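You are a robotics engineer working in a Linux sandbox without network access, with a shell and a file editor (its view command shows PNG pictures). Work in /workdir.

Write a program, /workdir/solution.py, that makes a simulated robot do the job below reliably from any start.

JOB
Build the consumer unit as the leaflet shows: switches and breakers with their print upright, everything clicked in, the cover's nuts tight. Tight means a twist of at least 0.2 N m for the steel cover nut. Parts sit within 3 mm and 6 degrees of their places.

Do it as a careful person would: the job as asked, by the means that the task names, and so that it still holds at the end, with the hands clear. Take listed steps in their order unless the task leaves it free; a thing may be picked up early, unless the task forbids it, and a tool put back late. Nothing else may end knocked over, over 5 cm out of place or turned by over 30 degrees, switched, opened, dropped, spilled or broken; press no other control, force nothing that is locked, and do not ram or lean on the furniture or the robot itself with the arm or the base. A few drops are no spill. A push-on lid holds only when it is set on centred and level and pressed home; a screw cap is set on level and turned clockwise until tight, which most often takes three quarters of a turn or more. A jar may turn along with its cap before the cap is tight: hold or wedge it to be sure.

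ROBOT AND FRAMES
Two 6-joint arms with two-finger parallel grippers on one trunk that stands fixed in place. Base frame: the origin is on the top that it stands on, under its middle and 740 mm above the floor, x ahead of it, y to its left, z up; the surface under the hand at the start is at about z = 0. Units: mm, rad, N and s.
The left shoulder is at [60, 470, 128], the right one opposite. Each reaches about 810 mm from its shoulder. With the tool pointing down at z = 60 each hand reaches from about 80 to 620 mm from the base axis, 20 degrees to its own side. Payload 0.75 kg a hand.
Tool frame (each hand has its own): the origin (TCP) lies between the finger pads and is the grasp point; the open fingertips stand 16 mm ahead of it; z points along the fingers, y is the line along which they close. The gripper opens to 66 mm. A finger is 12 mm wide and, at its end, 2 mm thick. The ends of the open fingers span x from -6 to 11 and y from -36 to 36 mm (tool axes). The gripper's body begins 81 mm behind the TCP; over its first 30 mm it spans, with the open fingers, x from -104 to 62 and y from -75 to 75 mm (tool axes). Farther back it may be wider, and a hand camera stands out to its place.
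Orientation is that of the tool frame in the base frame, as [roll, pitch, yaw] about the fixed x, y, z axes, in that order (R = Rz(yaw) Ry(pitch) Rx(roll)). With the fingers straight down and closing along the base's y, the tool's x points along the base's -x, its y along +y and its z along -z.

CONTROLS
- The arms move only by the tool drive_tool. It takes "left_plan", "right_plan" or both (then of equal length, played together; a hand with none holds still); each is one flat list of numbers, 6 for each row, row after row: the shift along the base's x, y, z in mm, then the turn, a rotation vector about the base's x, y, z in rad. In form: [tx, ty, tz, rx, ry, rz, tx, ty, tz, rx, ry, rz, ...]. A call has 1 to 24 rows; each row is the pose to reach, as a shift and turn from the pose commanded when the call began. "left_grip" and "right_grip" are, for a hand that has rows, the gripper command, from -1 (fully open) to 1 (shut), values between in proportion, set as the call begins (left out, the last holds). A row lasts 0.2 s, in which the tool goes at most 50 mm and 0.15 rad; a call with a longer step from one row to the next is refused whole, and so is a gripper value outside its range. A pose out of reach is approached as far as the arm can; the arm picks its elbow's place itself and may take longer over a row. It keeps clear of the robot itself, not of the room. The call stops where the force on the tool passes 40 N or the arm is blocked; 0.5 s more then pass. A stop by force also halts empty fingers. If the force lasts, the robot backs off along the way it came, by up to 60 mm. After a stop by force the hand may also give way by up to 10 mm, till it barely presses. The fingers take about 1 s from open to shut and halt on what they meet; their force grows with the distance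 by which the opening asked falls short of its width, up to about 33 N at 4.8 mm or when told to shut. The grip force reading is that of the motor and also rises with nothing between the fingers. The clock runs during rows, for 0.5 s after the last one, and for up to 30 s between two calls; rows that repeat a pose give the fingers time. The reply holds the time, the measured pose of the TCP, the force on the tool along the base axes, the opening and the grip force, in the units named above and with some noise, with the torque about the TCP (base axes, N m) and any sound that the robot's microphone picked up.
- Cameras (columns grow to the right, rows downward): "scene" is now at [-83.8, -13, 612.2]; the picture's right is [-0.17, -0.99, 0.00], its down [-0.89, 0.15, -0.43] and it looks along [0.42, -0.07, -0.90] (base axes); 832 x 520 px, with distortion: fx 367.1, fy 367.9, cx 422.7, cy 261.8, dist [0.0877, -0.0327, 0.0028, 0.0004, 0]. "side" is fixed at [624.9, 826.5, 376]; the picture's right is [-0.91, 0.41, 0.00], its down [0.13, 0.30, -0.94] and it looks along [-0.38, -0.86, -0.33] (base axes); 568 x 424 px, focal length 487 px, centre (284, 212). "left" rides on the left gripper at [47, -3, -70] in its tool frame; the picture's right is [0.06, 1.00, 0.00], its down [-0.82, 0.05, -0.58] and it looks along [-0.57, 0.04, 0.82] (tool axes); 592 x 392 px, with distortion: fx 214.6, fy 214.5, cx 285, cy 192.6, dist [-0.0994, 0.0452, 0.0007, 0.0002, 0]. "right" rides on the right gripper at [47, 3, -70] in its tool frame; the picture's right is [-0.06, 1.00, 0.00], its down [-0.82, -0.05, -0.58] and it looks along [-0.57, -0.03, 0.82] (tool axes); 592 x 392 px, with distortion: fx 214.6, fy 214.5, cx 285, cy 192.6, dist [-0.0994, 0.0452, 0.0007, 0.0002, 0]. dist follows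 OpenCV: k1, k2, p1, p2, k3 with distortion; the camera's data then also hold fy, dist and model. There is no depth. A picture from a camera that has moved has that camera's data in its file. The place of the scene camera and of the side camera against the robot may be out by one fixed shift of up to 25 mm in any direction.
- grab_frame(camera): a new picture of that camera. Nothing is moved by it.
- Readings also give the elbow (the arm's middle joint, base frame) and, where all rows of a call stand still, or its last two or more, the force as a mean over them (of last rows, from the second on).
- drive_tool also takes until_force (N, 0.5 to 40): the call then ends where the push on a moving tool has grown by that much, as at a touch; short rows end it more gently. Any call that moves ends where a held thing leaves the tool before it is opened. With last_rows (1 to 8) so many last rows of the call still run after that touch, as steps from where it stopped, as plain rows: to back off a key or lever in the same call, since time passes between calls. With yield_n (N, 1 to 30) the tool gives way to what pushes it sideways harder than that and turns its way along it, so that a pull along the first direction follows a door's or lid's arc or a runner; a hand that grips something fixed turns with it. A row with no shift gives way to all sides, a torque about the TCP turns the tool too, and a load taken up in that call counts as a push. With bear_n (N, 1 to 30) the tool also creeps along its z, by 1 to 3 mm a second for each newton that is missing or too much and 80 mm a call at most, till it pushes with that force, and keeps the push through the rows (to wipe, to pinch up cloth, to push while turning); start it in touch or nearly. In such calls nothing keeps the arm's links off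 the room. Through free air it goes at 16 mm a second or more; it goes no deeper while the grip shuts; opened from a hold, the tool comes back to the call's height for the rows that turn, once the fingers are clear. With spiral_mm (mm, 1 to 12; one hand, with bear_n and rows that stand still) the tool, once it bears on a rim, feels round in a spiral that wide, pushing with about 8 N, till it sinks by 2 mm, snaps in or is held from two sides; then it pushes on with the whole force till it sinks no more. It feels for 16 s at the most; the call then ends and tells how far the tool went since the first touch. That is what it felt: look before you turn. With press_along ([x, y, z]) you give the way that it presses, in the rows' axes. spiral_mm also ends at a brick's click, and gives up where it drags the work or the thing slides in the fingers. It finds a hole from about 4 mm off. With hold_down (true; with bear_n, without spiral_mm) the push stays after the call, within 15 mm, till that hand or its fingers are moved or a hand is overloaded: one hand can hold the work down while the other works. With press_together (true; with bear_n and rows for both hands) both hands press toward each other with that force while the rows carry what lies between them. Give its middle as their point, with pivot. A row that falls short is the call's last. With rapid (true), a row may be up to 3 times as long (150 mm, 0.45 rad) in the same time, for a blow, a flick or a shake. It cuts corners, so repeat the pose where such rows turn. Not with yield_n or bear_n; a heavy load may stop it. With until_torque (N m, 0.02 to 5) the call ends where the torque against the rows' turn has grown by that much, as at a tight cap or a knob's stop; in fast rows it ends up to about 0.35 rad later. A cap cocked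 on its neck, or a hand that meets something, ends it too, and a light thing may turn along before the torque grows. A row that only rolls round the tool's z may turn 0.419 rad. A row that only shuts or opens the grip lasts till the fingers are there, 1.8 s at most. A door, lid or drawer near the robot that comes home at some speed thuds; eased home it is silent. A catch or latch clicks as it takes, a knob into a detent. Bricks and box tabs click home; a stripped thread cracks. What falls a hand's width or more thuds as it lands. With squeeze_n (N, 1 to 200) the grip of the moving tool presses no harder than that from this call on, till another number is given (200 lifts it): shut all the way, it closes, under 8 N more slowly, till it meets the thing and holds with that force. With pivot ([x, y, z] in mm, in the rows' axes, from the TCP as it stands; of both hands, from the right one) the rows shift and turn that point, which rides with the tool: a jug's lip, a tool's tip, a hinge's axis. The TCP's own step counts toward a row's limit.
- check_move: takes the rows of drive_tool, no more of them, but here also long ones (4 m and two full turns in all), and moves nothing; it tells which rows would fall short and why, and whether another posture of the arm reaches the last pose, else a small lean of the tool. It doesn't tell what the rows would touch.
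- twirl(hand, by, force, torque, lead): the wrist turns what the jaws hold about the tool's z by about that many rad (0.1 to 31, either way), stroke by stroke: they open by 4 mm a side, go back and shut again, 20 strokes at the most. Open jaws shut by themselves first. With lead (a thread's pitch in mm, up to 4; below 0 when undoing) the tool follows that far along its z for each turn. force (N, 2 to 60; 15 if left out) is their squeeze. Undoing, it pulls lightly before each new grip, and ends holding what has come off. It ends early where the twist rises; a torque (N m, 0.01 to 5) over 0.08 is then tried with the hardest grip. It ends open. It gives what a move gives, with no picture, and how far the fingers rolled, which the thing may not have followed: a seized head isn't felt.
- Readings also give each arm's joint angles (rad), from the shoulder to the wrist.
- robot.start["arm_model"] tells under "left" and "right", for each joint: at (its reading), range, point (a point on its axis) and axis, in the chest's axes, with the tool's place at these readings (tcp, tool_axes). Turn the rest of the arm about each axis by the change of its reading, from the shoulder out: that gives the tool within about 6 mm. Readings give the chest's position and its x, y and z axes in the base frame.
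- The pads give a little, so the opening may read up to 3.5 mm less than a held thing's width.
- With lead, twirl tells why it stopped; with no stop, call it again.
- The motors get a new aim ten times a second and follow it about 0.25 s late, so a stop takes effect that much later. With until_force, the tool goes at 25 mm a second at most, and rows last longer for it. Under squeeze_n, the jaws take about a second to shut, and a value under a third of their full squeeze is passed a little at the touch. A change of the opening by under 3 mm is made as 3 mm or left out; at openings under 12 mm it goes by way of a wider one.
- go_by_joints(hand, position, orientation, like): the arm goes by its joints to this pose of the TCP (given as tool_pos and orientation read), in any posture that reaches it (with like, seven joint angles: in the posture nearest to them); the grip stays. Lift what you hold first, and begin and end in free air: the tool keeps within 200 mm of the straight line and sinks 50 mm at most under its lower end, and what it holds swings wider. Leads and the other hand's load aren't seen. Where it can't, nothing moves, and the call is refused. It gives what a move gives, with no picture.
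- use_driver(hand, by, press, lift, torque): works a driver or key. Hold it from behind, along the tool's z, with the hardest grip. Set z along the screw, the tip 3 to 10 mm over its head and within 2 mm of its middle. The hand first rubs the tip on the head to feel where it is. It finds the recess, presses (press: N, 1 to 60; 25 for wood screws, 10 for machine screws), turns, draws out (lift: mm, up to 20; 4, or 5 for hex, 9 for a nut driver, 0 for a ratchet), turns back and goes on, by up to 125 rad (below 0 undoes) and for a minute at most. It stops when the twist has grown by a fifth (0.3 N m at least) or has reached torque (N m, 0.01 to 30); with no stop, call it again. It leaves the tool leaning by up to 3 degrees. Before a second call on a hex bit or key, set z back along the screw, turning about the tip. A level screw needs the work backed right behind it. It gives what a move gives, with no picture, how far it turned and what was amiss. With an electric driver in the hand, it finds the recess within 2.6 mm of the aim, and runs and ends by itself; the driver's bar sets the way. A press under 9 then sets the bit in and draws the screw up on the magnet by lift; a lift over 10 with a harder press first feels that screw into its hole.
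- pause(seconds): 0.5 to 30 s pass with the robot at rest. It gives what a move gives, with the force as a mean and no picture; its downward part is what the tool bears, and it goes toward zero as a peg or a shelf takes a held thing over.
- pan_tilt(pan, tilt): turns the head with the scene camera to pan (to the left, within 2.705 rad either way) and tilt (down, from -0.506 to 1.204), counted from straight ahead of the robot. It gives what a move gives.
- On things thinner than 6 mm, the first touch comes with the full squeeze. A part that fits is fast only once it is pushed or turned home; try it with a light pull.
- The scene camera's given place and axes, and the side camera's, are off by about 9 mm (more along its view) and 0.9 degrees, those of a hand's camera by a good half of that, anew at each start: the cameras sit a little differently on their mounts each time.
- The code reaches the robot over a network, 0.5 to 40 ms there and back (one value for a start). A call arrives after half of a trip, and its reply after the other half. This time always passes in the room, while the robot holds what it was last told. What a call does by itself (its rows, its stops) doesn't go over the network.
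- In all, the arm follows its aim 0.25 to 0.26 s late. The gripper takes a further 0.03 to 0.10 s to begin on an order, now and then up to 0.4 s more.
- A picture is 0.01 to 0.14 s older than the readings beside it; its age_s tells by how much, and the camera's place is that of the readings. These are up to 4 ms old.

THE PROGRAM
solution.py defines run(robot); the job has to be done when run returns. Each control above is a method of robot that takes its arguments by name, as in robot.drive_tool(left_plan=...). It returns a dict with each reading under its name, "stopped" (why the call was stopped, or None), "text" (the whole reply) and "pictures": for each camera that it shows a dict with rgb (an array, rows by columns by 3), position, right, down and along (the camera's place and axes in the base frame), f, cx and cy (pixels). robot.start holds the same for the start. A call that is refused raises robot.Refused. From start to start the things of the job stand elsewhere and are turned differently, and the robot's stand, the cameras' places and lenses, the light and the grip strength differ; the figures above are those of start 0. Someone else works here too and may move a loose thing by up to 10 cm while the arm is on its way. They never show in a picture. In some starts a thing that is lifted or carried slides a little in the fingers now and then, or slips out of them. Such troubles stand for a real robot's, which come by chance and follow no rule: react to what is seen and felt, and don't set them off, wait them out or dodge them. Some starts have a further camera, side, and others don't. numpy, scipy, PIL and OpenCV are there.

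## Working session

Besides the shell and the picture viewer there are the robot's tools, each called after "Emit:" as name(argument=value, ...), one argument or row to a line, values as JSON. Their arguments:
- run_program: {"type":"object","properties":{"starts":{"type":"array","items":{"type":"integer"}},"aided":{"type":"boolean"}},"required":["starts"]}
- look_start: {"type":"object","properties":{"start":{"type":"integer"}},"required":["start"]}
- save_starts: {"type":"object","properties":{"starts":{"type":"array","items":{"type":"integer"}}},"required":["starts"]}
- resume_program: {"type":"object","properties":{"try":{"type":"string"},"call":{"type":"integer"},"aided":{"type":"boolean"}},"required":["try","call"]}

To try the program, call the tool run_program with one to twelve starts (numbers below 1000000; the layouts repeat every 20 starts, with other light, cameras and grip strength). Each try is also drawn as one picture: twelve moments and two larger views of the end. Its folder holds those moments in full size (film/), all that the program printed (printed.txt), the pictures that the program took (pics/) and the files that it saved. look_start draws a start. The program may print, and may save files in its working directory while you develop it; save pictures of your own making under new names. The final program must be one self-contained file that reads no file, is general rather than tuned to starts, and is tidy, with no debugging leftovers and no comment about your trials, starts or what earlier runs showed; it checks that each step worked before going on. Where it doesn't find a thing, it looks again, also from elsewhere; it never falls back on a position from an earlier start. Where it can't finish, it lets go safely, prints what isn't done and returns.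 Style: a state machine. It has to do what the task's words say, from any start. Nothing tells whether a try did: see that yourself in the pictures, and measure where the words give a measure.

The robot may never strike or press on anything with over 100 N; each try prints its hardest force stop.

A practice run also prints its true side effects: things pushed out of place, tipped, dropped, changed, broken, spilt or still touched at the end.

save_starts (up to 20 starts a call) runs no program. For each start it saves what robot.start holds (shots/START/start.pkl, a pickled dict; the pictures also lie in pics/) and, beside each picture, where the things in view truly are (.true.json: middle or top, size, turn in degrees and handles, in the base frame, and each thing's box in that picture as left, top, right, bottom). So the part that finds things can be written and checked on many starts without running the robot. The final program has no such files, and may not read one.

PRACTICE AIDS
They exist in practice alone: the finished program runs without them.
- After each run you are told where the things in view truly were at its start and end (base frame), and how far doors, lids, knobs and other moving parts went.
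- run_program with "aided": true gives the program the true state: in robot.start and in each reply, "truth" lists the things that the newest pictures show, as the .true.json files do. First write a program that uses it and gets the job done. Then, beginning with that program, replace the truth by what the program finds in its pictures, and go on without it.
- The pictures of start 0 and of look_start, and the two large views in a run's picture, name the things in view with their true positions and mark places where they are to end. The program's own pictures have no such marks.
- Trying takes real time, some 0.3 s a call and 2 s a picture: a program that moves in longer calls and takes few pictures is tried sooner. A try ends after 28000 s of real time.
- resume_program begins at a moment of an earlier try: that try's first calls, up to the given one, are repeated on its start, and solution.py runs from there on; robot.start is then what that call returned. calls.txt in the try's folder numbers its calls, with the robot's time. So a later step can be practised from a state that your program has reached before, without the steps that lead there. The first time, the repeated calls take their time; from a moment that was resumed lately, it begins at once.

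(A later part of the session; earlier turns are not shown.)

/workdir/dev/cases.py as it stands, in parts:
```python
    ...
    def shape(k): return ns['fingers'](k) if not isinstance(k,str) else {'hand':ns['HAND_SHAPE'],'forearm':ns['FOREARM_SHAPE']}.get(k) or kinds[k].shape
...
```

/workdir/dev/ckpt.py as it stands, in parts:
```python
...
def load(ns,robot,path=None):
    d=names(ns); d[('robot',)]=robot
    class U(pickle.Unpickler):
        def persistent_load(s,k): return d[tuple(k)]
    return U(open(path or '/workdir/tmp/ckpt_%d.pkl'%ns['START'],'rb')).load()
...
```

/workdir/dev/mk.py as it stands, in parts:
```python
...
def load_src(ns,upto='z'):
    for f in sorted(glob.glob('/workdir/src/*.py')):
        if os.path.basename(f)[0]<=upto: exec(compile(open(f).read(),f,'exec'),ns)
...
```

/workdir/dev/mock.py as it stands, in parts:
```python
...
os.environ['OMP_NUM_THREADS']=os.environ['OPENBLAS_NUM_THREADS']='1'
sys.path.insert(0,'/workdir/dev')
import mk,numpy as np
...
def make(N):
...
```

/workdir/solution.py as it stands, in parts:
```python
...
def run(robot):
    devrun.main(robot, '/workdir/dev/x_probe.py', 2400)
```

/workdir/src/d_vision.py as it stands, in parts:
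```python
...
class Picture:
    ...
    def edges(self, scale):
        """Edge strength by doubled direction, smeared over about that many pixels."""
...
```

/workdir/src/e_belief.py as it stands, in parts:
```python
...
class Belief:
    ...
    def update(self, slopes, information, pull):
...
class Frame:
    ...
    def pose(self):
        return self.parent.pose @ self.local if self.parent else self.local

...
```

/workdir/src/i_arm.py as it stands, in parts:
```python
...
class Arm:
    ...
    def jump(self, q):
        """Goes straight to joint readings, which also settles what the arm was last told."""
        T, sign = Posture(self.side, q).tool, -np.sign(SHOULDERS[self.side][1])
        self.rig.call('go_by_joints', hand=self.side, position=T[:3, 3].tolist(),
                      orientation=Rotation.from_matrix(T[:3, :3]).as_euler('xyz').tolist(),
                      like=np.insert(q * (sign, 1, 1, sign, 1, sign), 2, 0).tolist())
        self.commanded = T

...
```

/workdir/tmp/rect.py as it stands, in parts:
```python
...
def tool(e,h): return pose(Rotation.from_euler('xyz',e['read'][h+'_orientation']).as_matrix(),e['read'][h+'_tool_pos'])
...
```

```bash
cd /workdir; export OMP_NUM_THREADS=1 OPENBLAS_NUM_THREADS=1; cat > tmp/why.py <<'E'
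import sys; sys.path.insert(0,'/workdir/dev')
from mock import *
for N in map(int,sys.argv[1:]):
    ns,G,job,R=make(N); P=G.Planner; old=P.next_move; out=sys.stdout
    def nm(self):
        m=old(self)
        if m is None:
            th=job.thing; w=lambda *a: print(*a,file=out)
            w(N,th.kind.name,'held' if th.parent else 'loose',th.middle,'z',th.pose[:3,2].round(2)*100,'x',th.pose[:3,0]*100,'checked',len(self.checked))
            w('   near',[(t.kind.name,(t.middle-th.middle).round().tolist()) for t in job.scene.things if t is not th and t.kind.name!='bench' and np.linalg.norm(t.middle-th.middle)<60+t.kind.shape.radius])
            H=len(self.holds); g=self.graph.tocoo(); import collections
            c=collections.Counter((int(min(self.place[b-H],2)) if b>=H else 'h',v<500) for a,b,v in zip(g.row,g.col,g.data) if a<H); w('   edges(place,ok)',dict(c))
            for (a,b),st in list(self.checked.items()):
                if b>=H and self.place[b-H]==(0 if th.parent else 1):
                    s=st[a]; w('     ',self.holds[a][0].side,'z',s.tool[:3,2],'w',self.holds[a][1].width,'cost %.1f tight %.1f %.1f'%(s.cost,s.empty.tightest,s.laden.tightest)) if rng.random()<8/len(self.checked) else 0
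        return m
    P.next_move=nm; rng=np.random.default_rng(0)
    def skip():
        job.steps.pop(0); job.spent.clear()
        for a in job.rig.arms:
            if a.held: job.scene.things.remove(a.held); a.held=None; R.w[a.side]=66; a.jump(a.home)
        return job.choose
    job.search=job.recover=skip
    with contextlib.redirect_stdout(io.StringIO()): job.run()
E
(timeout 550 python3 tmp/why.py 10 2 8 > tmp/e1.txt 2>&1 &  timeout 550 python3 tmp/why.py 15 19 > tmp/e2.txt 2>&1; wait); cat tmp/e1.txt tmp/e2.txt | cut -c1-200
```

```text
10 grommet loose [156.0 492.8  14.1] z [-100.0    7.0   -0.0] x [ -0.2  -0.0 100.0] checked 55
   near []
   edges(place,ok) {(0, np.True_): 177, (2, np.True_): 7825, (1, np.False_): 55}
      left z [-0.3 -0.2 -0.9] w 28 cost inf tight -28.0 -28.0
      left z [-0.0 -0.3 -1.0] w 28 cost inf tight -inf -inf
      left z [ 0.0  0.3 -1.0] w 28 cost inf tight -inf -inf
      left z [-0.5  0.5 -0.8] w 28 cost inf tight -35.2 -35.2
      left z [-0.2  0.5 -0.8] w 28 cost inf tight -33.0 -33.0
      left z [-0.5 -0.4 -0.8] w 28 cost inf tight -7.1 -7.1
      left z [-0.5  0.5 -0.8] w 28 cost inf tight -13.8 -13.8
      left z [ 0.3  0.7 -0.7] w 28 cost inf tight -inf -inf
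      left z [-0.7 -0.3 -0.6] w 28 cost inf tight -7.2 -7.2
10 neutral bar loose [197.3 178.8   9.7] z [-44.0 -82.0 -36.0] x [ 84.1 -52.0  14.9] checked 40
   near []
   edges(place,ok) {('h', np.True_): 3136, (0, np.True_): 20, (2, np.True_): 5278, (1, np.False_): 40}
      right z [-0.2  0.5 -0.9] w 25 cost inf tight -3.0 -3.0
      right z [ 0.1  0.4 -0.9] w 25 cost inf tight -1.8 -1.8
      right z [-0.4  0.5 -0.8] w 25 cost inf tight -4.1 -4.1
      right z [-0.4  0.5 -0.8] w 25 cost inf tight -4.1 -4.1
      right z [ 0.1  0.4 -0.9] w 25 cost inf tight -1.8 -1.8
      left z [ 0.3  0.2 -0.9] w 25 cost inf tight 5.9 0.9
      left z [-0.2  0.5 -0.9] w 25 cost inf tight -3.0 -3.0
      left z [ 0.7 -0.1 -0.7] w 25 cost inf tight -3.6 -3.6
10 cover held [ 282.5 -284.0  130.8] z [ -2.0  -0.0 100.0] x [-99.7   7.2  -1.7] checked 0
   near []
   edges(place,ok) {(0, np.True_): 24}
10 nut loose [ 228.9 -138.0    9.9] z [ 6.0 13.0 99.0] x [ 92.9  35.5 -10.7] checked 182
   near []
   edges(place,ok) {(0, np.True_): 44, (2, np.True_): 595, (1, np.False_): 182, (1, np.True_): 4}
      right z [ 0.1  0.1 -1.0] w 26.2 cost inf tight 0.1 0.1
      right z [-0.0  0.1 -1.0] w 26.2 cost inf tight -0.6 -0.6
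      right z [-0.1 -0.1 -1.0] w 26.2 cost inf tight -2.1 -2.1
      right z [-0.1 -0.1 -1.0] w 26.2 cost inf tight -2.4 -2.4
      right z [ 0.2 -0.2 -1.0] w 26.2 cost inf tight -2.9 -2.9
      right z [ 0.4  0.0 -0.9] w 26.2 cost inf tight -3.2 -3.2
      left z [ 0.6 -0.2 -0.7] w 26.2 cost inf tight -inf -inf
10 nut loose [ 228.9 -138.0    9.9] z [ 6.0 13.0 99.0] x [ 92.9  35.5 -10.7] checked 182
   near []
   edges(place,ok) {(2, np.True_): 595, (1, np.False_): 182, (0, np.True_): 44, (1, np.True_): 4}
      right z [-0.1 -0.1 -1.0] w 26.2 cost inf tight -2.2 -2.2
      right z [-0.1 -0.4 -0.9] w 26.2 cost inf tight -1.9 -1.9
      right z [-0.2  0.1 -1.0] w 26.2 cost inf tight -2.5 -2.5
      right z [ 0.0  0.4 -0.9] w 26.2 cost inf tight -1.9 -1.9
      right z [ 0.4 -0.3 -0.9] w 26.2 cost inf tight -4.4 -4.4
      right z [-0.5  0.1 -0.9] w 26.2 cost inf tight -4.4 -4.4
2 earth bar loose [197.1  97.4   8.5] z [-47.0 -82.0 -33.0] x [ 85.6 -51.2   6.7] checked 54
   near []
   edges(place,ok) {('h', np.True_): 3136, (0, np.True_): 20, (2, np.True_): 4808, (1, np.False_): 54}
      left z [ 0.2  0.2 -0.9] w 25 cost inf tight -4.0 -4.0
      left z [ 0.2  0.2 -0.9] w 25 cost inf tight 0.6 0.6
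      left z [-0.0  0.4 -0.9] w 25 cost inf tight -5.2 -5.2
      left z [ 0.4  0.1 -0.9] w 25 cost inf tight -inf -inf
      left z [ 0.6 -0.0 -0.8] w 25 cost inf tight -18.3 -18.3
      left z [ 0.6 -0.0 -0.8] w 25 cost inf tight -10.6 -10.6
      right z [-0.0  0.4 -0.9] w 25 cost inf tight -5.2 -5.2
      right z [ 0.4  0.1 -0.9] w 25 cost inf tight -inf -inf
      right z [ 0.6 -0.0 -0.8] w 25 cost inf tight -inf -inf
8 grommet held [575.9 358.9 104.8] z [   0.0   -0.0 -100.0] x [99.6  9.3  0.2] checked 0
   near []
   edges(place,ok) {(0, np.True_): 195, (2, np.True_): 8645}
15 grommet held [241.1 295.6 108.8] z [   0.0   -1.0 -100.0] x [100.0  -0.6   0.1] checked 0
   near []
   edges(place,ok) {(0, np.True_): 253, (2, np.True_): 8515}
15 blanking module loose [ 203.2 -254.7   -2.5] z [ 37.0  93.0 -10.0] x [ 7.9  7.4 99.4] checked 32
   near []
   edges(place,ok) {(2, np.True_): 6760, (1, np.False_): 32, (0, np.True_): 26}
      right z [-0.2 -0.3 -0.9] w 44.8 cost inf tight -17.0 -17.0
      right z [-0.2 -0.3 -0.9] w 44.8 cost inf tight -17.0 -17.0
      right z [-0.1 -0.1 -1.0] w 44 cost inf tight -14.8 -14.8
      right z [-0.1 -0.1 -1.0] w 44 cost inf tight -2.9 -2.9
      right z [ 0.4 -0.3 -0.9] w 44 cost inf tight -16.9 -16.9
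      right z [-0.5  0.1 -0.8] w 44 cost inf tight -17.3 -17.3
      right z [-0.5  0.1 -0.8] w 44 cost inf tight -17.3 -17.3
19 nut loose [ 226.5 -332.3    6.5] z [ -7.0 -29.0  95.0] x [99.7  0.4  7.9] checked 117
   near []
   edges(place,ok) {(2, np.True_): 602, (0, np.True_): 44, (1, np.False_): 117, (1, np.True_): 12}
      right z [ 0.1  0.3 -1.0] w 26.2 cost inf tight -8.9 -8.9
      right z [ 0.1  0.3 -1.0] w 26.2 cost inf tight -8.9 -8.9
      right z [ 0.1  0.3 -1.0] w 26.2 cost inf tight -8.4 -8.4
      right z [ 0.1  0.3 -1.0] w 26.2 cost inf tight -5.3 -5.3
      right z [ 0.1  0.3 -1.0] w 26.2 cost inf tight -9.5 -9.5
      right z [-0.2  0.3 -0.9] w 26.2 cost inf tight -9.3 -9.3
      right z [-0.2  0.4 -0.9] w 26.2 cost inf tight -9.5 -9.5
      right z [ 0.4 -0.1 -0.9] w 26.2 cost inf tight -7.7 -7.7
      right z [ 0.3 -0.4 -0.9] w 26.2 cost inf tight -2.6 -2.6
      right z [ 0.4 -0.4 -0.8] w 26.2 cost inf tight -1.7 -1.7
      right z [-0.3 -0.4 -0.9] w 26.2 cost inf tight -6.5 -6.5
```

```bash
cd /workdir; export OMP_NUM_THREADS=1; python3 - <<'E'
import pickle,cv2,numpy as np,sys,glob
sys.path.insert(0,'dev'); import mk
ns={}; mk.load_src(ns); globals().update(ns)
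T=pickle.load(open('tmp/truth.pkl','rb')); 
print(type(T), type(T[0]))
for n in range(20):
    th=T[n] if not isinstance(T[n],dict) else T[n].get('things',T[n])
    out=[]
    for t in th:
        c=np.array(t['centre'])
        for s in (470,-470):
            d=np.hypot(c[0]-60,c[1]-s)
            if d<190: out.append((t['name'][:14],c.tolist(),int(d),t['tilt']))
        if np.hypot(*c[:2])<150: out.append(('POST',t['name'][:14],c.tolist()))
    print(n,out)
f=sorted(glob.glob('runs/012_start10/pics/*scene.png'))[-1]; im=cv2.imread(f); print(f,im.shape)
s=pickle.load(open('shots/10/start.pkl','rb')); print(list(s['pictures']))
ims=[cv2.resize(im[150:520,0:370],None,fx=2,fy=2,interpolation=cv2.INTER_CUBIC)]
for n in (0,):
    p=pickle.load(open(f'shots/{n}/start.pkl','rb'))['pictures']['side']['rgb'][...,::-1]; ims.append(cv2.resize(p[:,150:],None,fx=740/424,fy=740/424)[:740])
cv2.imwrite('tmp/a.png',np.hstack([i[:min(j.shape[0] for j in ims)] for i in ims]))
E
```

```text
<class 'dict'> <class 'list'>
0 []
1 []
2 []
3 []
4 []
5 [('cable grommet', [196.0, 347.0, 20.0], 183, 0.0)]
6 []
7 []
8 [('cable grommet', [183.0, 357.0, 14.0], 167, 90.0)]
9 []
10 [('cable grommet', [198.0, 350.0, 13.0], 182, 48.0)]
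11 []
12 []
13 []
14 []
15 []
16 []
17 []
18 []
19 []
runs/012_start10/pics/005_scene.png (520, 832, 3)
['scene', 'right', 'left', 'side']
```

View /workdir/tmp/a.png

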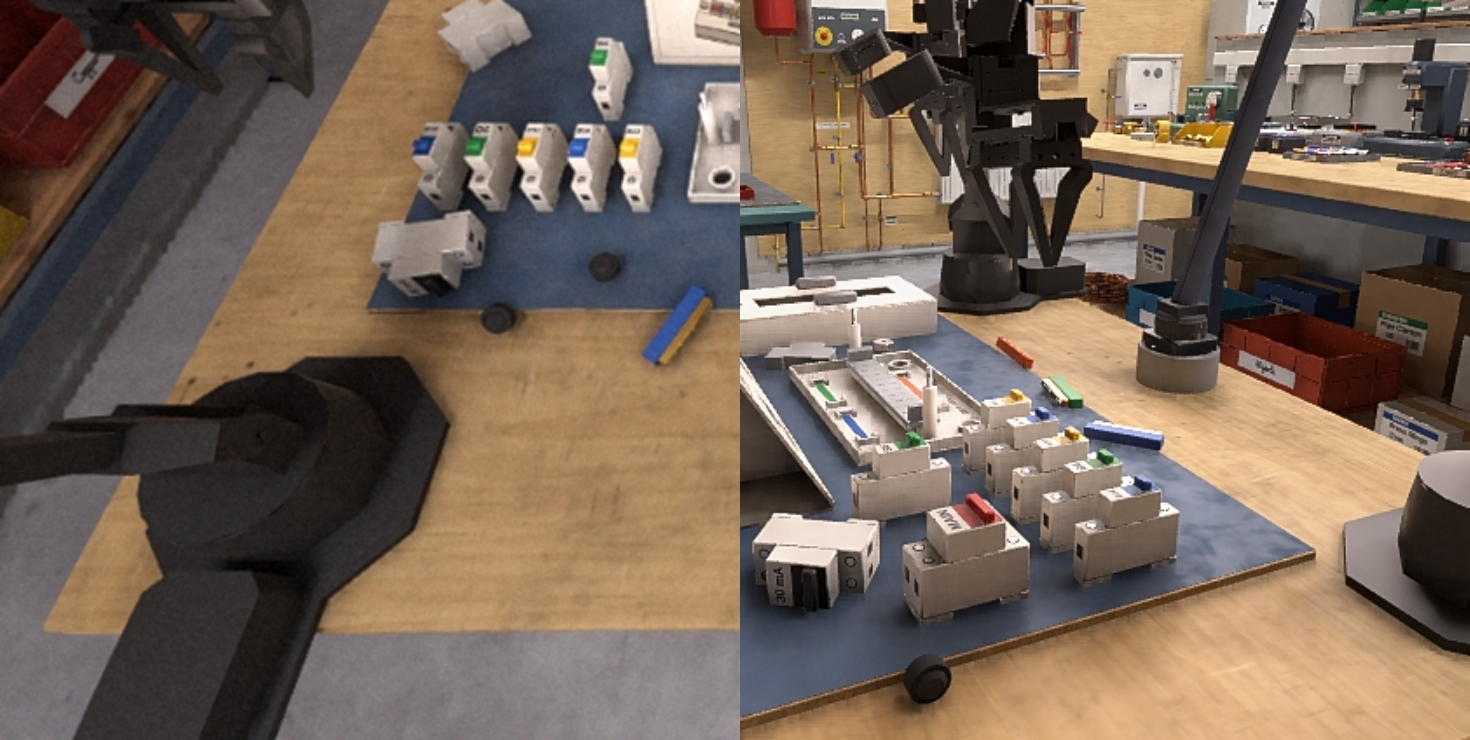

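```bash
cd /workdir; ls; wc -l src/*.py; ls dev
```

```text
dev
pics
runs
shots
solution.py
src
start0
tmp
   126 src/a_geometry.py
   158 src/b_solids.py
    73 src/c0_arm.py
    68 src/c1_gripper.py
    88 src/c2_parts.py
   113 src/c3_kinds.py
   324 src/d_vision.py
   101 src/e_belief.py
   294 src/f_view.py
   132 src/g_room.py
   159 src/h_plan.py
   261 src/i_arm.py
   270 src/j_job.py
  2167 total
__pycache__
cases.py
ckpt.py
devrun.py
ed.py
hooks.py
k0.py
k1.py
mk.py
mock.py
mont.py
pf.py
pm.py
replay.py
watch.py
x_probe.py
x_stage.py
x_survey.py
x_survey_replay.py
```

```bash
cd /workdir; cat src/a_geometry.py src/b_solids.py src/c0_arm.py src/c1_gripper.py
```

```text
"""Builds the consumer unit that the leaflet shows.

The parts are found by fitting solid models to the edges in the pictures; the same fits calibrate
the soft arms while they work. A planner strings picks, hand-overs and set-downs together until a
hand holds a part the way it goes in, and a state machine carries that out and checks each step.
Lengths are in mm, angles in rad, poses are 4 x 4 matrices.
"""
import collections
import functools
import itertools
import math
from math import pi, radians

import cv2
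import numpy as np
from numpy.linalg import norm
from scipy.sparse import csr_matrix
from scipy.sparse.csgraph import dijkstra
from scipy.spatial import ConvexHull
from scipy.spatial.transform import Rotation

cv2.setNumThreads(1)


# ---------------------------------------------------------------- poses

UP = np.array([0.0, 0.0, 1.0])


def rot_x(a):
    c, s = math.cos(a), math.sin(a)
    return np.array([[1, 0, 0], [0, c, -s], [0, s, c]])


def rot_y(a):
    c, s = math.cos(a), math.sin(a)
    return np.array([[c, 0, s], [0, 1, 0], [-s, 0, c]])


def rot_z(a):
    c, s = math.cos(a), math.sin(a)
    return np.array([[c, -s, 0], [s, c, 0], [0, 0, 1]])


def rot(vector):
    return cv2.Rodrigues(np.asarray(vector, float))[0]


def turn_of(R):
    """The rotation vector of a rotation matrix."""
    v = np.array([R[2, 1] - R[1, 2], R[0, 2] - R[2, 0], R[1, 0] - R[0, 1]]) / 2
    s, c = norm(v), (R[0, 0] + R[1, 1] + R[2, 2] - 1) / 2
    if c < -0.9:
        return Rotation.from_matrix(R[:3, :3]).as_rotvec()
    return v * (math.atan2(s, c) / s) if s > 1e-9 else v


def pose(R=None, p=(0, 0, 0)):
    T = np.eye(4)
    if R is not None:
        T[:3, :3] = R
    T[:3, 3] = p
    return T


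def inverse(T):
    return pose(T[:3, :3].T, -T[:3, :3].T @ T[:3, 3])


def apply(T, points):
    return np.asarray(points, float) @ T[:3, :3].T + T[:3, 3]


def shifted(T, by):
    return pose(T[:3, :3], T[:3, 3] + by)


def nudged(T, step):
    """T shifted by step[:3] and turned about its own origin by step[3:], in the outer axes."""
    return pose(rot(step[3:]) @ T[:3, :3], T[:3, 3] + step[:3])


def difference(A, B):
    """The step that nudges B into A."""
    return np.concatenate([A[:3, 3] - B[:3, 3], turn_of(A[:3, :3] @ B[:3, :3].T)])


def sizes(shift, turn):
    """A step's six sizes, from mm and degrees."""
    return np.concatenate([np.ones(3) * shift, np.radians(np.ones(3) * turn)])


def spread(shift, turn):
    """A pose's covariance from its standard deviations, in mm and degrees."""
    return np.diag(sizes(shift, turn) ** 2)


def blend(A, B, share):
    return nudged(A, difference(B, A) * share)


def skew(v):
    return np.array([[0, -v[2], v[1]], [v[2], 0, -v[0]], [-v[1], v[0], 0]])


def unit(v):
    return v / (norm(v, axis=-1, keepdims=True) + 1e-12)


def wrapped(a):
    return (a + pi) % (2 * pi) - pi


def heading(v):
    return math.atan2(v[1], v[0])


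def rot_between(a, b):
    """The shortest rotation that takes the direction a to b."""
    axis = np.cross(a, b)
    return rot(unit(axis) * math.atan2(norm(axis), np.dot(a, b)))


def thinned(points, pitch):
    """One of the points from each cube of that size."""
    return points[np.unique(np.round(points / pitch), axis=0, return_index=True)[1]]


# ---------------------------------------------------------------- solid models

# A material's look under white light: the logs of red and of blue over green, how far these may
# stray, the range of its brightest channel, and how telling it is.
MATERIALS = {
    'white': (0.00, 0.00, 0.05, 80, 300, 1),
    'grey': (-0.02, 0.04, 0.045, 50, 200, 1),
    'rail': (0.01, 0.00, 0.05, 60, 185, 1),
    'black': (0.00, 0.03, 0.055, 0, 75, 1.5),
    'steel': (0.02, 0.00, 0.06, 30, 300, 1),
    'brass': (0.16, -0.52, 0.18, 45, 300, 1.5),
    'copper': (0.45, -0.35, 0.17, 40, 300, 1.5),
    'orange': (0.62, -0.52, 0.15, 55, 300, 2),
    'red': (0.95, -0.10, 0.22, 50, 300, 3),
    'yellow': (0.15, -1.10, 0.26, 105, 300, 3),
    'green': (-0.68, -0.45, 0.19, 35, 240, 2),
    'blue': (-0.40, 0.55, 0.12, 55, 300, 2),
    'mat': (-0.17, 0.21, 0.05, 35, 185, 0),
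    'wood': (0.15, -0.33, 0.09, 50, 300, 0),
    'robot': (0.00, 0.00, 0.12, 0, 135, 0),
}
MATERIAL = {name: i for i, name in enumerate(MATERIALS)}
LOOKS = np.array(list(MATERIALS.values()), np.float32)
NOTHING = -1


def box(x, y, z, material):
    return np.array(list(itertools.product(x, y, z)), float), material


def slab(x, profile, material):
    """A convex profile in y and z, drawn out along x."""
    return np.array([(a, y, z) for a in x for y, z in profile], float), material


def lathe(x, y, profile, material, sides=20):
    """A convex profile of radius and z, turned about the upright through x, y."""
    angles = np.arange(sides) * 2 * pi / sides
    wider = 1 + (pi / sides) ** 2 / 3
    return np.array([(x + r * wider * math.cos(a), y + r * wider * math.sin(a), z)
                     for r, z in profile for a in angles]), material


def ring(x, y, profile, material, sides=16):
    angles = np.arange(sides + 1) * 2 * pi / sides
    wider = 1 + (pi / sides) ** 2 / 3
    return [(np.array([(x + r * wider * math.cos(a), y + r * wider * math.sin(a), z)
                       for r, z in profile for a in angles[i:i + 2]]), material) for i in range(sides)]


def blocks_of(solids):
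    """The lowest and highest corner of each solid that is more than a coat of paint."""
    return np.array([(corners.min(0), corners.max(0)) for corners, _ in solids if np.ptp(corners, axis=0).min() > 1.5])


def facets(corners):
    """The planes, the edges and the triangles of a convex solid."""
    hull = ConvexHull(corners)
    planes, of_triangle = [], []
    for equation in hull.equations:
        same = [i for i, p in enumerate(planes) if np.abs(p - equation).max() < 1e-5]
        of_triangle.append(same[0] if same else len(planes))
        if not same:
            planes.append(equation)
    edges = []
    for i, (triangle, neighbours) in enumerate(zip(hull.simplices, hull.neighbors)):
        for k, j in enumerate(neighbours):
            if i < j and of_triangle[i] != of_triangle[j]:
                edges.append((corners[np.delete(triangle, k)], hull.equations[i, :3], hull.equations[j, :3]))
    return np.array(planes), edges, [(corners[t], e[:3]) for t, e in zip(hull.simplices, hull.equations)]


class Shape:
    """A union of convex solids, with points spread over its edges, its faces and lines drawn on top."""

    def __init__(self, solids, pitch=1.2, lowest=-np.inf, lines=()):
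        def strewn(a, b, left, right):
            n = max(1, round(norm(b - a) / pitch))
            return [(*(a + (b - a) * (i + 0.5) / n), *((b - a) / n), *left, *right) for i in range(n)]

        planes, first, paint, face_rows = [], [], [], []
        edge_rows = [row for ends in lines for row in strewn(*np.array(ends, float), UP, UP)]
        draw = np.random.default_rng(0)
        for corners, material in solids:
            own, edges, triangles = facets(corners)
            first.append(len(paint))
            planes.append(own)
            paint += [MATERIAL[material]] * len(own)
            for ends, left, right in edges:
                edge_rows += strewn(*ends, left, right)
            for (a, b, c), normal in triangles:
                n = int(norm(np.cross(b - a, c - a)) / 2 / (2.5 * pitch) ** 2 + draw.random())
                face_rows += [(*p, *normal, MATERIAL[material])
                              for p in draw.dirichlet((1, 1, 1), n) @ np.array([a, b, c])]
        self.solids = solids
        self.planes = np.vstack(planes).astype(np.float32)
        self.first, self.paint = np.array(first), np.array(paint)
        self.corners = np.vstack([corners for corners, _ in solids])
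        self.low, self.high = self.corners.min(0), self.corners.max(0)
        self.middle, self.radius = (self.low + self.high) / 2, norm(self.high - self.low) / 2
        self.solid_middle = np.array([(c.min(0) + c.max(0)) / 2 for c, _ in solids])
        self.solid_radius = np.array([norm(c.max(0) - c.min(0)) / 2 for c, _ in solids])
        self.hull = self.corners[ConvexHull(self.corners).vertices]
        edge_rows, face_rows = np.array(edge_rows), np.array(face_rows)
        edge_rows = edge_rows[(self.distance(edge_rows[:, :3]) > -0.05) & (edge_rows[:, 2] > lowest)]
        face_rows = face_rows[self.distance(face_rows[:, :3] + 0.05 * face_rows[:, 3:6]) > 0]
        # Any first few of the face points are a fair sample, with more than their share on small patches.
        counts = np.bincount(face_rows[:, 6].astype(int))[face_rows[:, 6].astype(int)]
        face_rows = face_rows[np.argsort(draw.random(len(face_rows)) * counts ** 0.5)]
        self.edge, self.run, self.left, self.right = np.split(edge_rows, 4, axis=1)
        self.drawn = (self.left == self.right).all(1)
        self.sharp = self.drawn | ((self.left * self.right).sum(1) < math.cos(radians(28)))
        self.edge_lot = np.arange(len(self.edge)) * 0.6180339887 % 1
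        self.face, self.face_normal = face_rows[:, :3], face_rows[:, 3:6]
        self.face_paint, self.face_area = face_rows[:, 6].astype(int), (2.5 * pitch) ** 2

    def distance(self, points):
        """Roughly how far points lie outside the shape; below zero inside."""
        return functools.reduce(np.minimum, ((planes[:, :3] @ points.T + planes[:, 3:]).max(0)
                                             for planes in np.split(self.planes, self.first[1:])))

    def cast(self, eye, rays):
        """Where unit rays from the eye first meet the shape: the distance and the plane."""
        depth, plane = np.full(len(rays), np.inf, np.float32), np.zeros(len(rays), int)
        offset = self.solid_middle - eye
        along = rays @ offset.T
        near = ((offset ** 2).sum(1) - along ** 2 < self.solid_radius ** 2) & (along > -self.solid_radius)
        ends = np.append(self.first[1:], len(self.planes))
        heights = self.planes[:, :3] @ eye + self.planes[:, 3]
        for k in np.flatnonzero(near.any(0)):
            which, own = np.flatnonzero(near[:, k]), slice(self.first[k], ends[k])
            slope = self.planes[own, :3] @ rays[which].T + 1e-12
            at = -heights[own, None] / slope
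            entering = np.where(slope < 0, at, -np.inf)
            enter, leave = entering.max(0), np.where(slope > 0, at, np.inf).min(0)
            hit = (enter < leave) & (enter > 0) & (enter < depth[which])
            depth[which[hit]] = enter[hit]
            plane[which[hit]] = entering[:, hit].argmax(0) + self.first[k]
        return depth, plane


def cast(placed, rays):
    """Casts unit rays from a camera into shapes placed in its frame: distance, material, normal."""
    depth, paint = np.full(len(rays), np.inf, np.float32), np.full(len(rays), NOTHING)
    normal = np.zeros((len(rays), 3))
    for shape, T in placed:
        middle = apply(T, shape.middle)
        along = rays @ middle
        which = np.flatnonzero((middle @ middle - along ** 2 < shape.radius ** 2) & (along > -shape.radius))
        if len(which):
            reach, plane = shape.cast(-T[:3, :3].T @ T[:3, 3], rays[which] @ T[:3, :3])
            nearer = reach < depth[which]
            which, plane = which[nearer], plane[nearer]
            depth[which], paint[which] = reach[nearer], shape.paint[plane]
            normal[which] = shape.planes[plane, :3] @ T[:3, :3].T
    return depth, paint, normal


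# ---------------------------------------------------------------- the arms' kinematics

SHOULDERS = {'left': np.array([60.0, 470.0, 128.3]), 'right': np.array([60.0, -470.0, 128.3])}
UPPER_ARM, FOREARM, HAND = np.array([60.0, 0.0, 300.0]), 300.0, 199.7
TOOL_AXES = np.array([[0.0, 0, 1], [0, 1, 0], [-1, 0, 0]])
# The joint angles used here: inside the joints' ranges, and away from a straight elbow or wrist.
LOWEST = np.array([-2.0, -1.6, 0.52, -2.9, 0.3, -2.92])
HIGHEST = np.array([2.0, 1.15, 2.95, 2.9, 2.1, 2.92])


def turns(angles, axis):
    """Rotation matrices about the x, y or z axis for an array of angles."""
    R = np.zeros(np.shape(angles) + (3, 3))
    i, j = (axis + 1) % 3, (axis + 2) % 3
    R[..., axis, axis], R[..., i, i], R[..., j, i] = 1, np.cos(angles), np.sin(angles)
    R[..., j, j], R[..., i, j] = R[..., i, i], -R[..., j, i]
    return R


class Posture:
    """Where an arm's joints and tool are at the joint angles q, or at an array of them."""

    def __init__(self, side, q):
        q = np.moveaxis(np.asarray(q, float), -1, 0)
        upper = turns(q[0], 2) @ turns(q[1], 1)
        fore = upper @ turns(q[2] - pi / 2, 1)
        hand = fore @ turns(q[3], 0) @ turns(q[4], 1)
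        self.shoulder = SHOULDERS[side] + 0 * upper[..., 0]
        self.elbow = self.shoulder + upper @ UPPER_ARM
        self.wrist = self.elbow + fore[..., 0] * FOREARM
        self.forearm = fore
        self.axes = [UP, upper[..., 1], upper[..., 1], fore[..., 0], hand[..., 1], hand[..., 0]]
        self.tool = np.zeros(q.shape[1:] + (4, 4))
        self.tool[..., :3, :3] = hand @ turns(q[5], 0) @ TOOL_AXES
        self.tool[..., :3, 3], self.tool[..., 3, 3] = self.wrist + hand[..., 0] * HAND, 1

    def jacobian(self, point):
        """How a point that rides on the tool shifts and turns with each joint."""
        pivots = np.array([self.shoulder, self.shoulder, self.elbow, self.wrist, self.wrist, self.wrist])
        return np.hstack([np.cross(self.axes, point - pivots), self.axes]).T

    def loads(self):
        """The torques, in N m, that the arm's own weight puts on its joints."""
        links = ((2, 8, (self.shoulder + self.elbow) / 2), (4, 8, (self.elbow + self.wrist) / 2),
                 (6, 6, self.wrist + 70 * self.tool[:3, 2] - 8 * self.tool[:3, 0]))
        return sum(-weight * self.jacobian(middle)[2] * (np.arange(6) < joints) for joints, weight, middle in links) / 1000


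def joints_for(side, tools):
    """The joint angles, elbow up, for a pose of the tool or an array of them."""
    wrist = tools[..., :3, 3] - HAND * tools[..., :3, 2] - SHOULDERS[side]
    reach, upper = norm(wrist, axis=-1), norm(UPPER_ARM)
    waist = np.arctan2(wrist[..., 1], wrist[..., 0])
    rise = np.arcsin(wrist[..., 2] / reach) + np.arccos(np.clip(
        (upper ** 2 + reach ** 2 - FOREARM ** 2) / (2 * upper * reach), -1, 1))
    pitch = np.arccos(np.clip((reach ** 2 - upper ** 2 - FOREARM ** 2) / (2 * upper * FOREARM), -1, 1)) - rise
    shoulder = math.atan2(UPPER_ARM[2], UPPER_ARM[0]) - rise
    rest = turns(-pitch, 1) @ turns(-waist, 2) @ tools[..., :3, :3] @ TOOL_AXES.T
    return np.stack([waist, shoulder, pitch - shoulder + pi / 2, np.arctan2(rest[..., 1, 0], -rest[..., 2, 0]),
                     np.arccos(np.clip(rest[..., 0, 0], -1, 1)), np.arctan2(rest[..., 0, 1], rest[..., 0, 2])], -1)


def leeway(q):
    """How far joint angles are from the ends of their ranges, and the hand from the forearm; below zero outside."""
    folded = HIGHEST[4] + 0.45 * np.minimum(np.cos(q[..., 5]), 0) - q[..., 4]
    return np.minimum(np.minimum(q - LOWEST, HIGHEST - q).min(-1), folded)


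def pointing(facing, lean=0.0):
    """A tool that points down, its camera looking along a heading, its fingers leaning that way."""
    return rot_z(facing) @ rot_y(-lean) @ np.diag([-1.0, 1.0, -1.0])


# ---------------------------------------------------------------- the gripper, in its tool frame

TIP = np.array([2.5, 0.0, 16.0])
OPEN = 66.0
SIDES = (-1, 1)


def finger_solids(opening):
    """Both fingers: two struts each that meet in the tip, and the root behind them."""
    apex = [(0.8, 0.1, 16), (0.8, 1.0, 16), (0.8, 1.85, -1.5), (0.8, 7.9, -1.5)]
    struts = [apex + [(7.6, 0.1, 16), (7.6, 1.0, 16), (17.35, 5.3, -36), (17.65, 24.5, -36),
                      (7.8, 5.3, -36), (7.8, 24.5, -36)],
              apex + [(-2.6, 0.1, 16), (-2.6, 1.0, 16), (-21.3, 5.2, -36), (-21.3, 20.8, -36),
                      (-10.8, 5.2, -36), (-10.8, 20.8, -36)]]
    roots = [[(x, y, z) for y in (5.3, 26.5) for x, z in outline] for outline in (
        ((7.8, -36), (17.5, -36), (24.5, -43), (27, -51), (25, -59), (18, -62)),
        ((-10.8, -36), (-21.3, -36), (-27, -52), (-25, -60), (-18, -62)),
        ((-20, -57), (20, -57), (-20, -78), (20, -78)))]
    return [((np.array(corners) + (0, opening / 2, 0)) * (1, side, 1), 'robot')
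            for side in (1, -1) for corners in struts + roots]


@functools.lru_cache(maxsize=None)
def finger_shape(opening):
    return Shape(finger_solids(opening), pitch=0.7, lowest=-31)


def fingers(opening):
    return finger_shape(round(opening * 2) / 2)


# The rail, the motor, the blind housing and the camera.
HAND_BODY = [box((-30, 20), (-76, 76), (-108, -76), 'robot'), box((-38, 22), (-25, 25), (-200, -105), 'robot'),
             box((-106, -36), (-23, 23), (-140, -86), 'robot'), box((20, 64), (-17, 17), (-102, -64), 'robot')]
HAND_SHAPE = Shape(HAND_BODY, pitch=10)
FOREARM_SHAPE = Shape([box((-40, FOREARM + 35), (-42, 42), (-32, 32), 'robot')], pitch=20)


def finger_section(back):
    """A finger's extent in x, and outward from its tip's inner face, that far behind its tip."""
    return ((max(-2.6 - 0.36 * back, -27), 7.6 + 0.19 * back + 9 * (back > 55)),
            (min(0.1 * back, 5.3), min(1 + 0.42 * back, 26.5)))


@functools.lru_cache(maxsize=None)
def hand_beads(opening):
    """Spheres, as rows of x, y, z and radius, that stand for the hand where it must keep clear of things."""
    beads = []
    for back, side in itertools.product((0, 5, 11, 18, 26, 35, 45, 56, 68), SIDES):
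        (x0, x1), (y0, y1), r = *finger_section(back), 0.07 * back
        beads += [(x, side * (opening / 2 + y), TIP[2] - back, r)
                  for x in np.linspace(x0 + r, x1 - r, 3) for y in (y0 + r, y1 - r)]
    for corners, _ in HAND_BODY:
        counts = np.round(np.ptp(corners, axis=0) / 24).astype(int)
        cell = np.ptp(corners, axis=0) / counts
        beads += [(*(corners.min(0) + cell * (np.array(i) + 0.5)), norm(cell) / 2) for i in np.ndindex(*counts)]
    return np.array(beads)


def hand_blocks(opening):
    """Boxes that stand for the hand where it is in the other hand's way."""
    solids = list(HAND_BODY)
    for (near, far), side in itertools.product(itertools.pairwise((0, 7, 15, 25, 38, 54, 94)), SIDES):
        x, y = finger_section(far)
        solids.append(box(x, (side * opening / 2, side * (opening / 2 + y[1])), (TIP[2] - near, TIP[2] - far), 'robot'))
    return blocks_of(solids)
```

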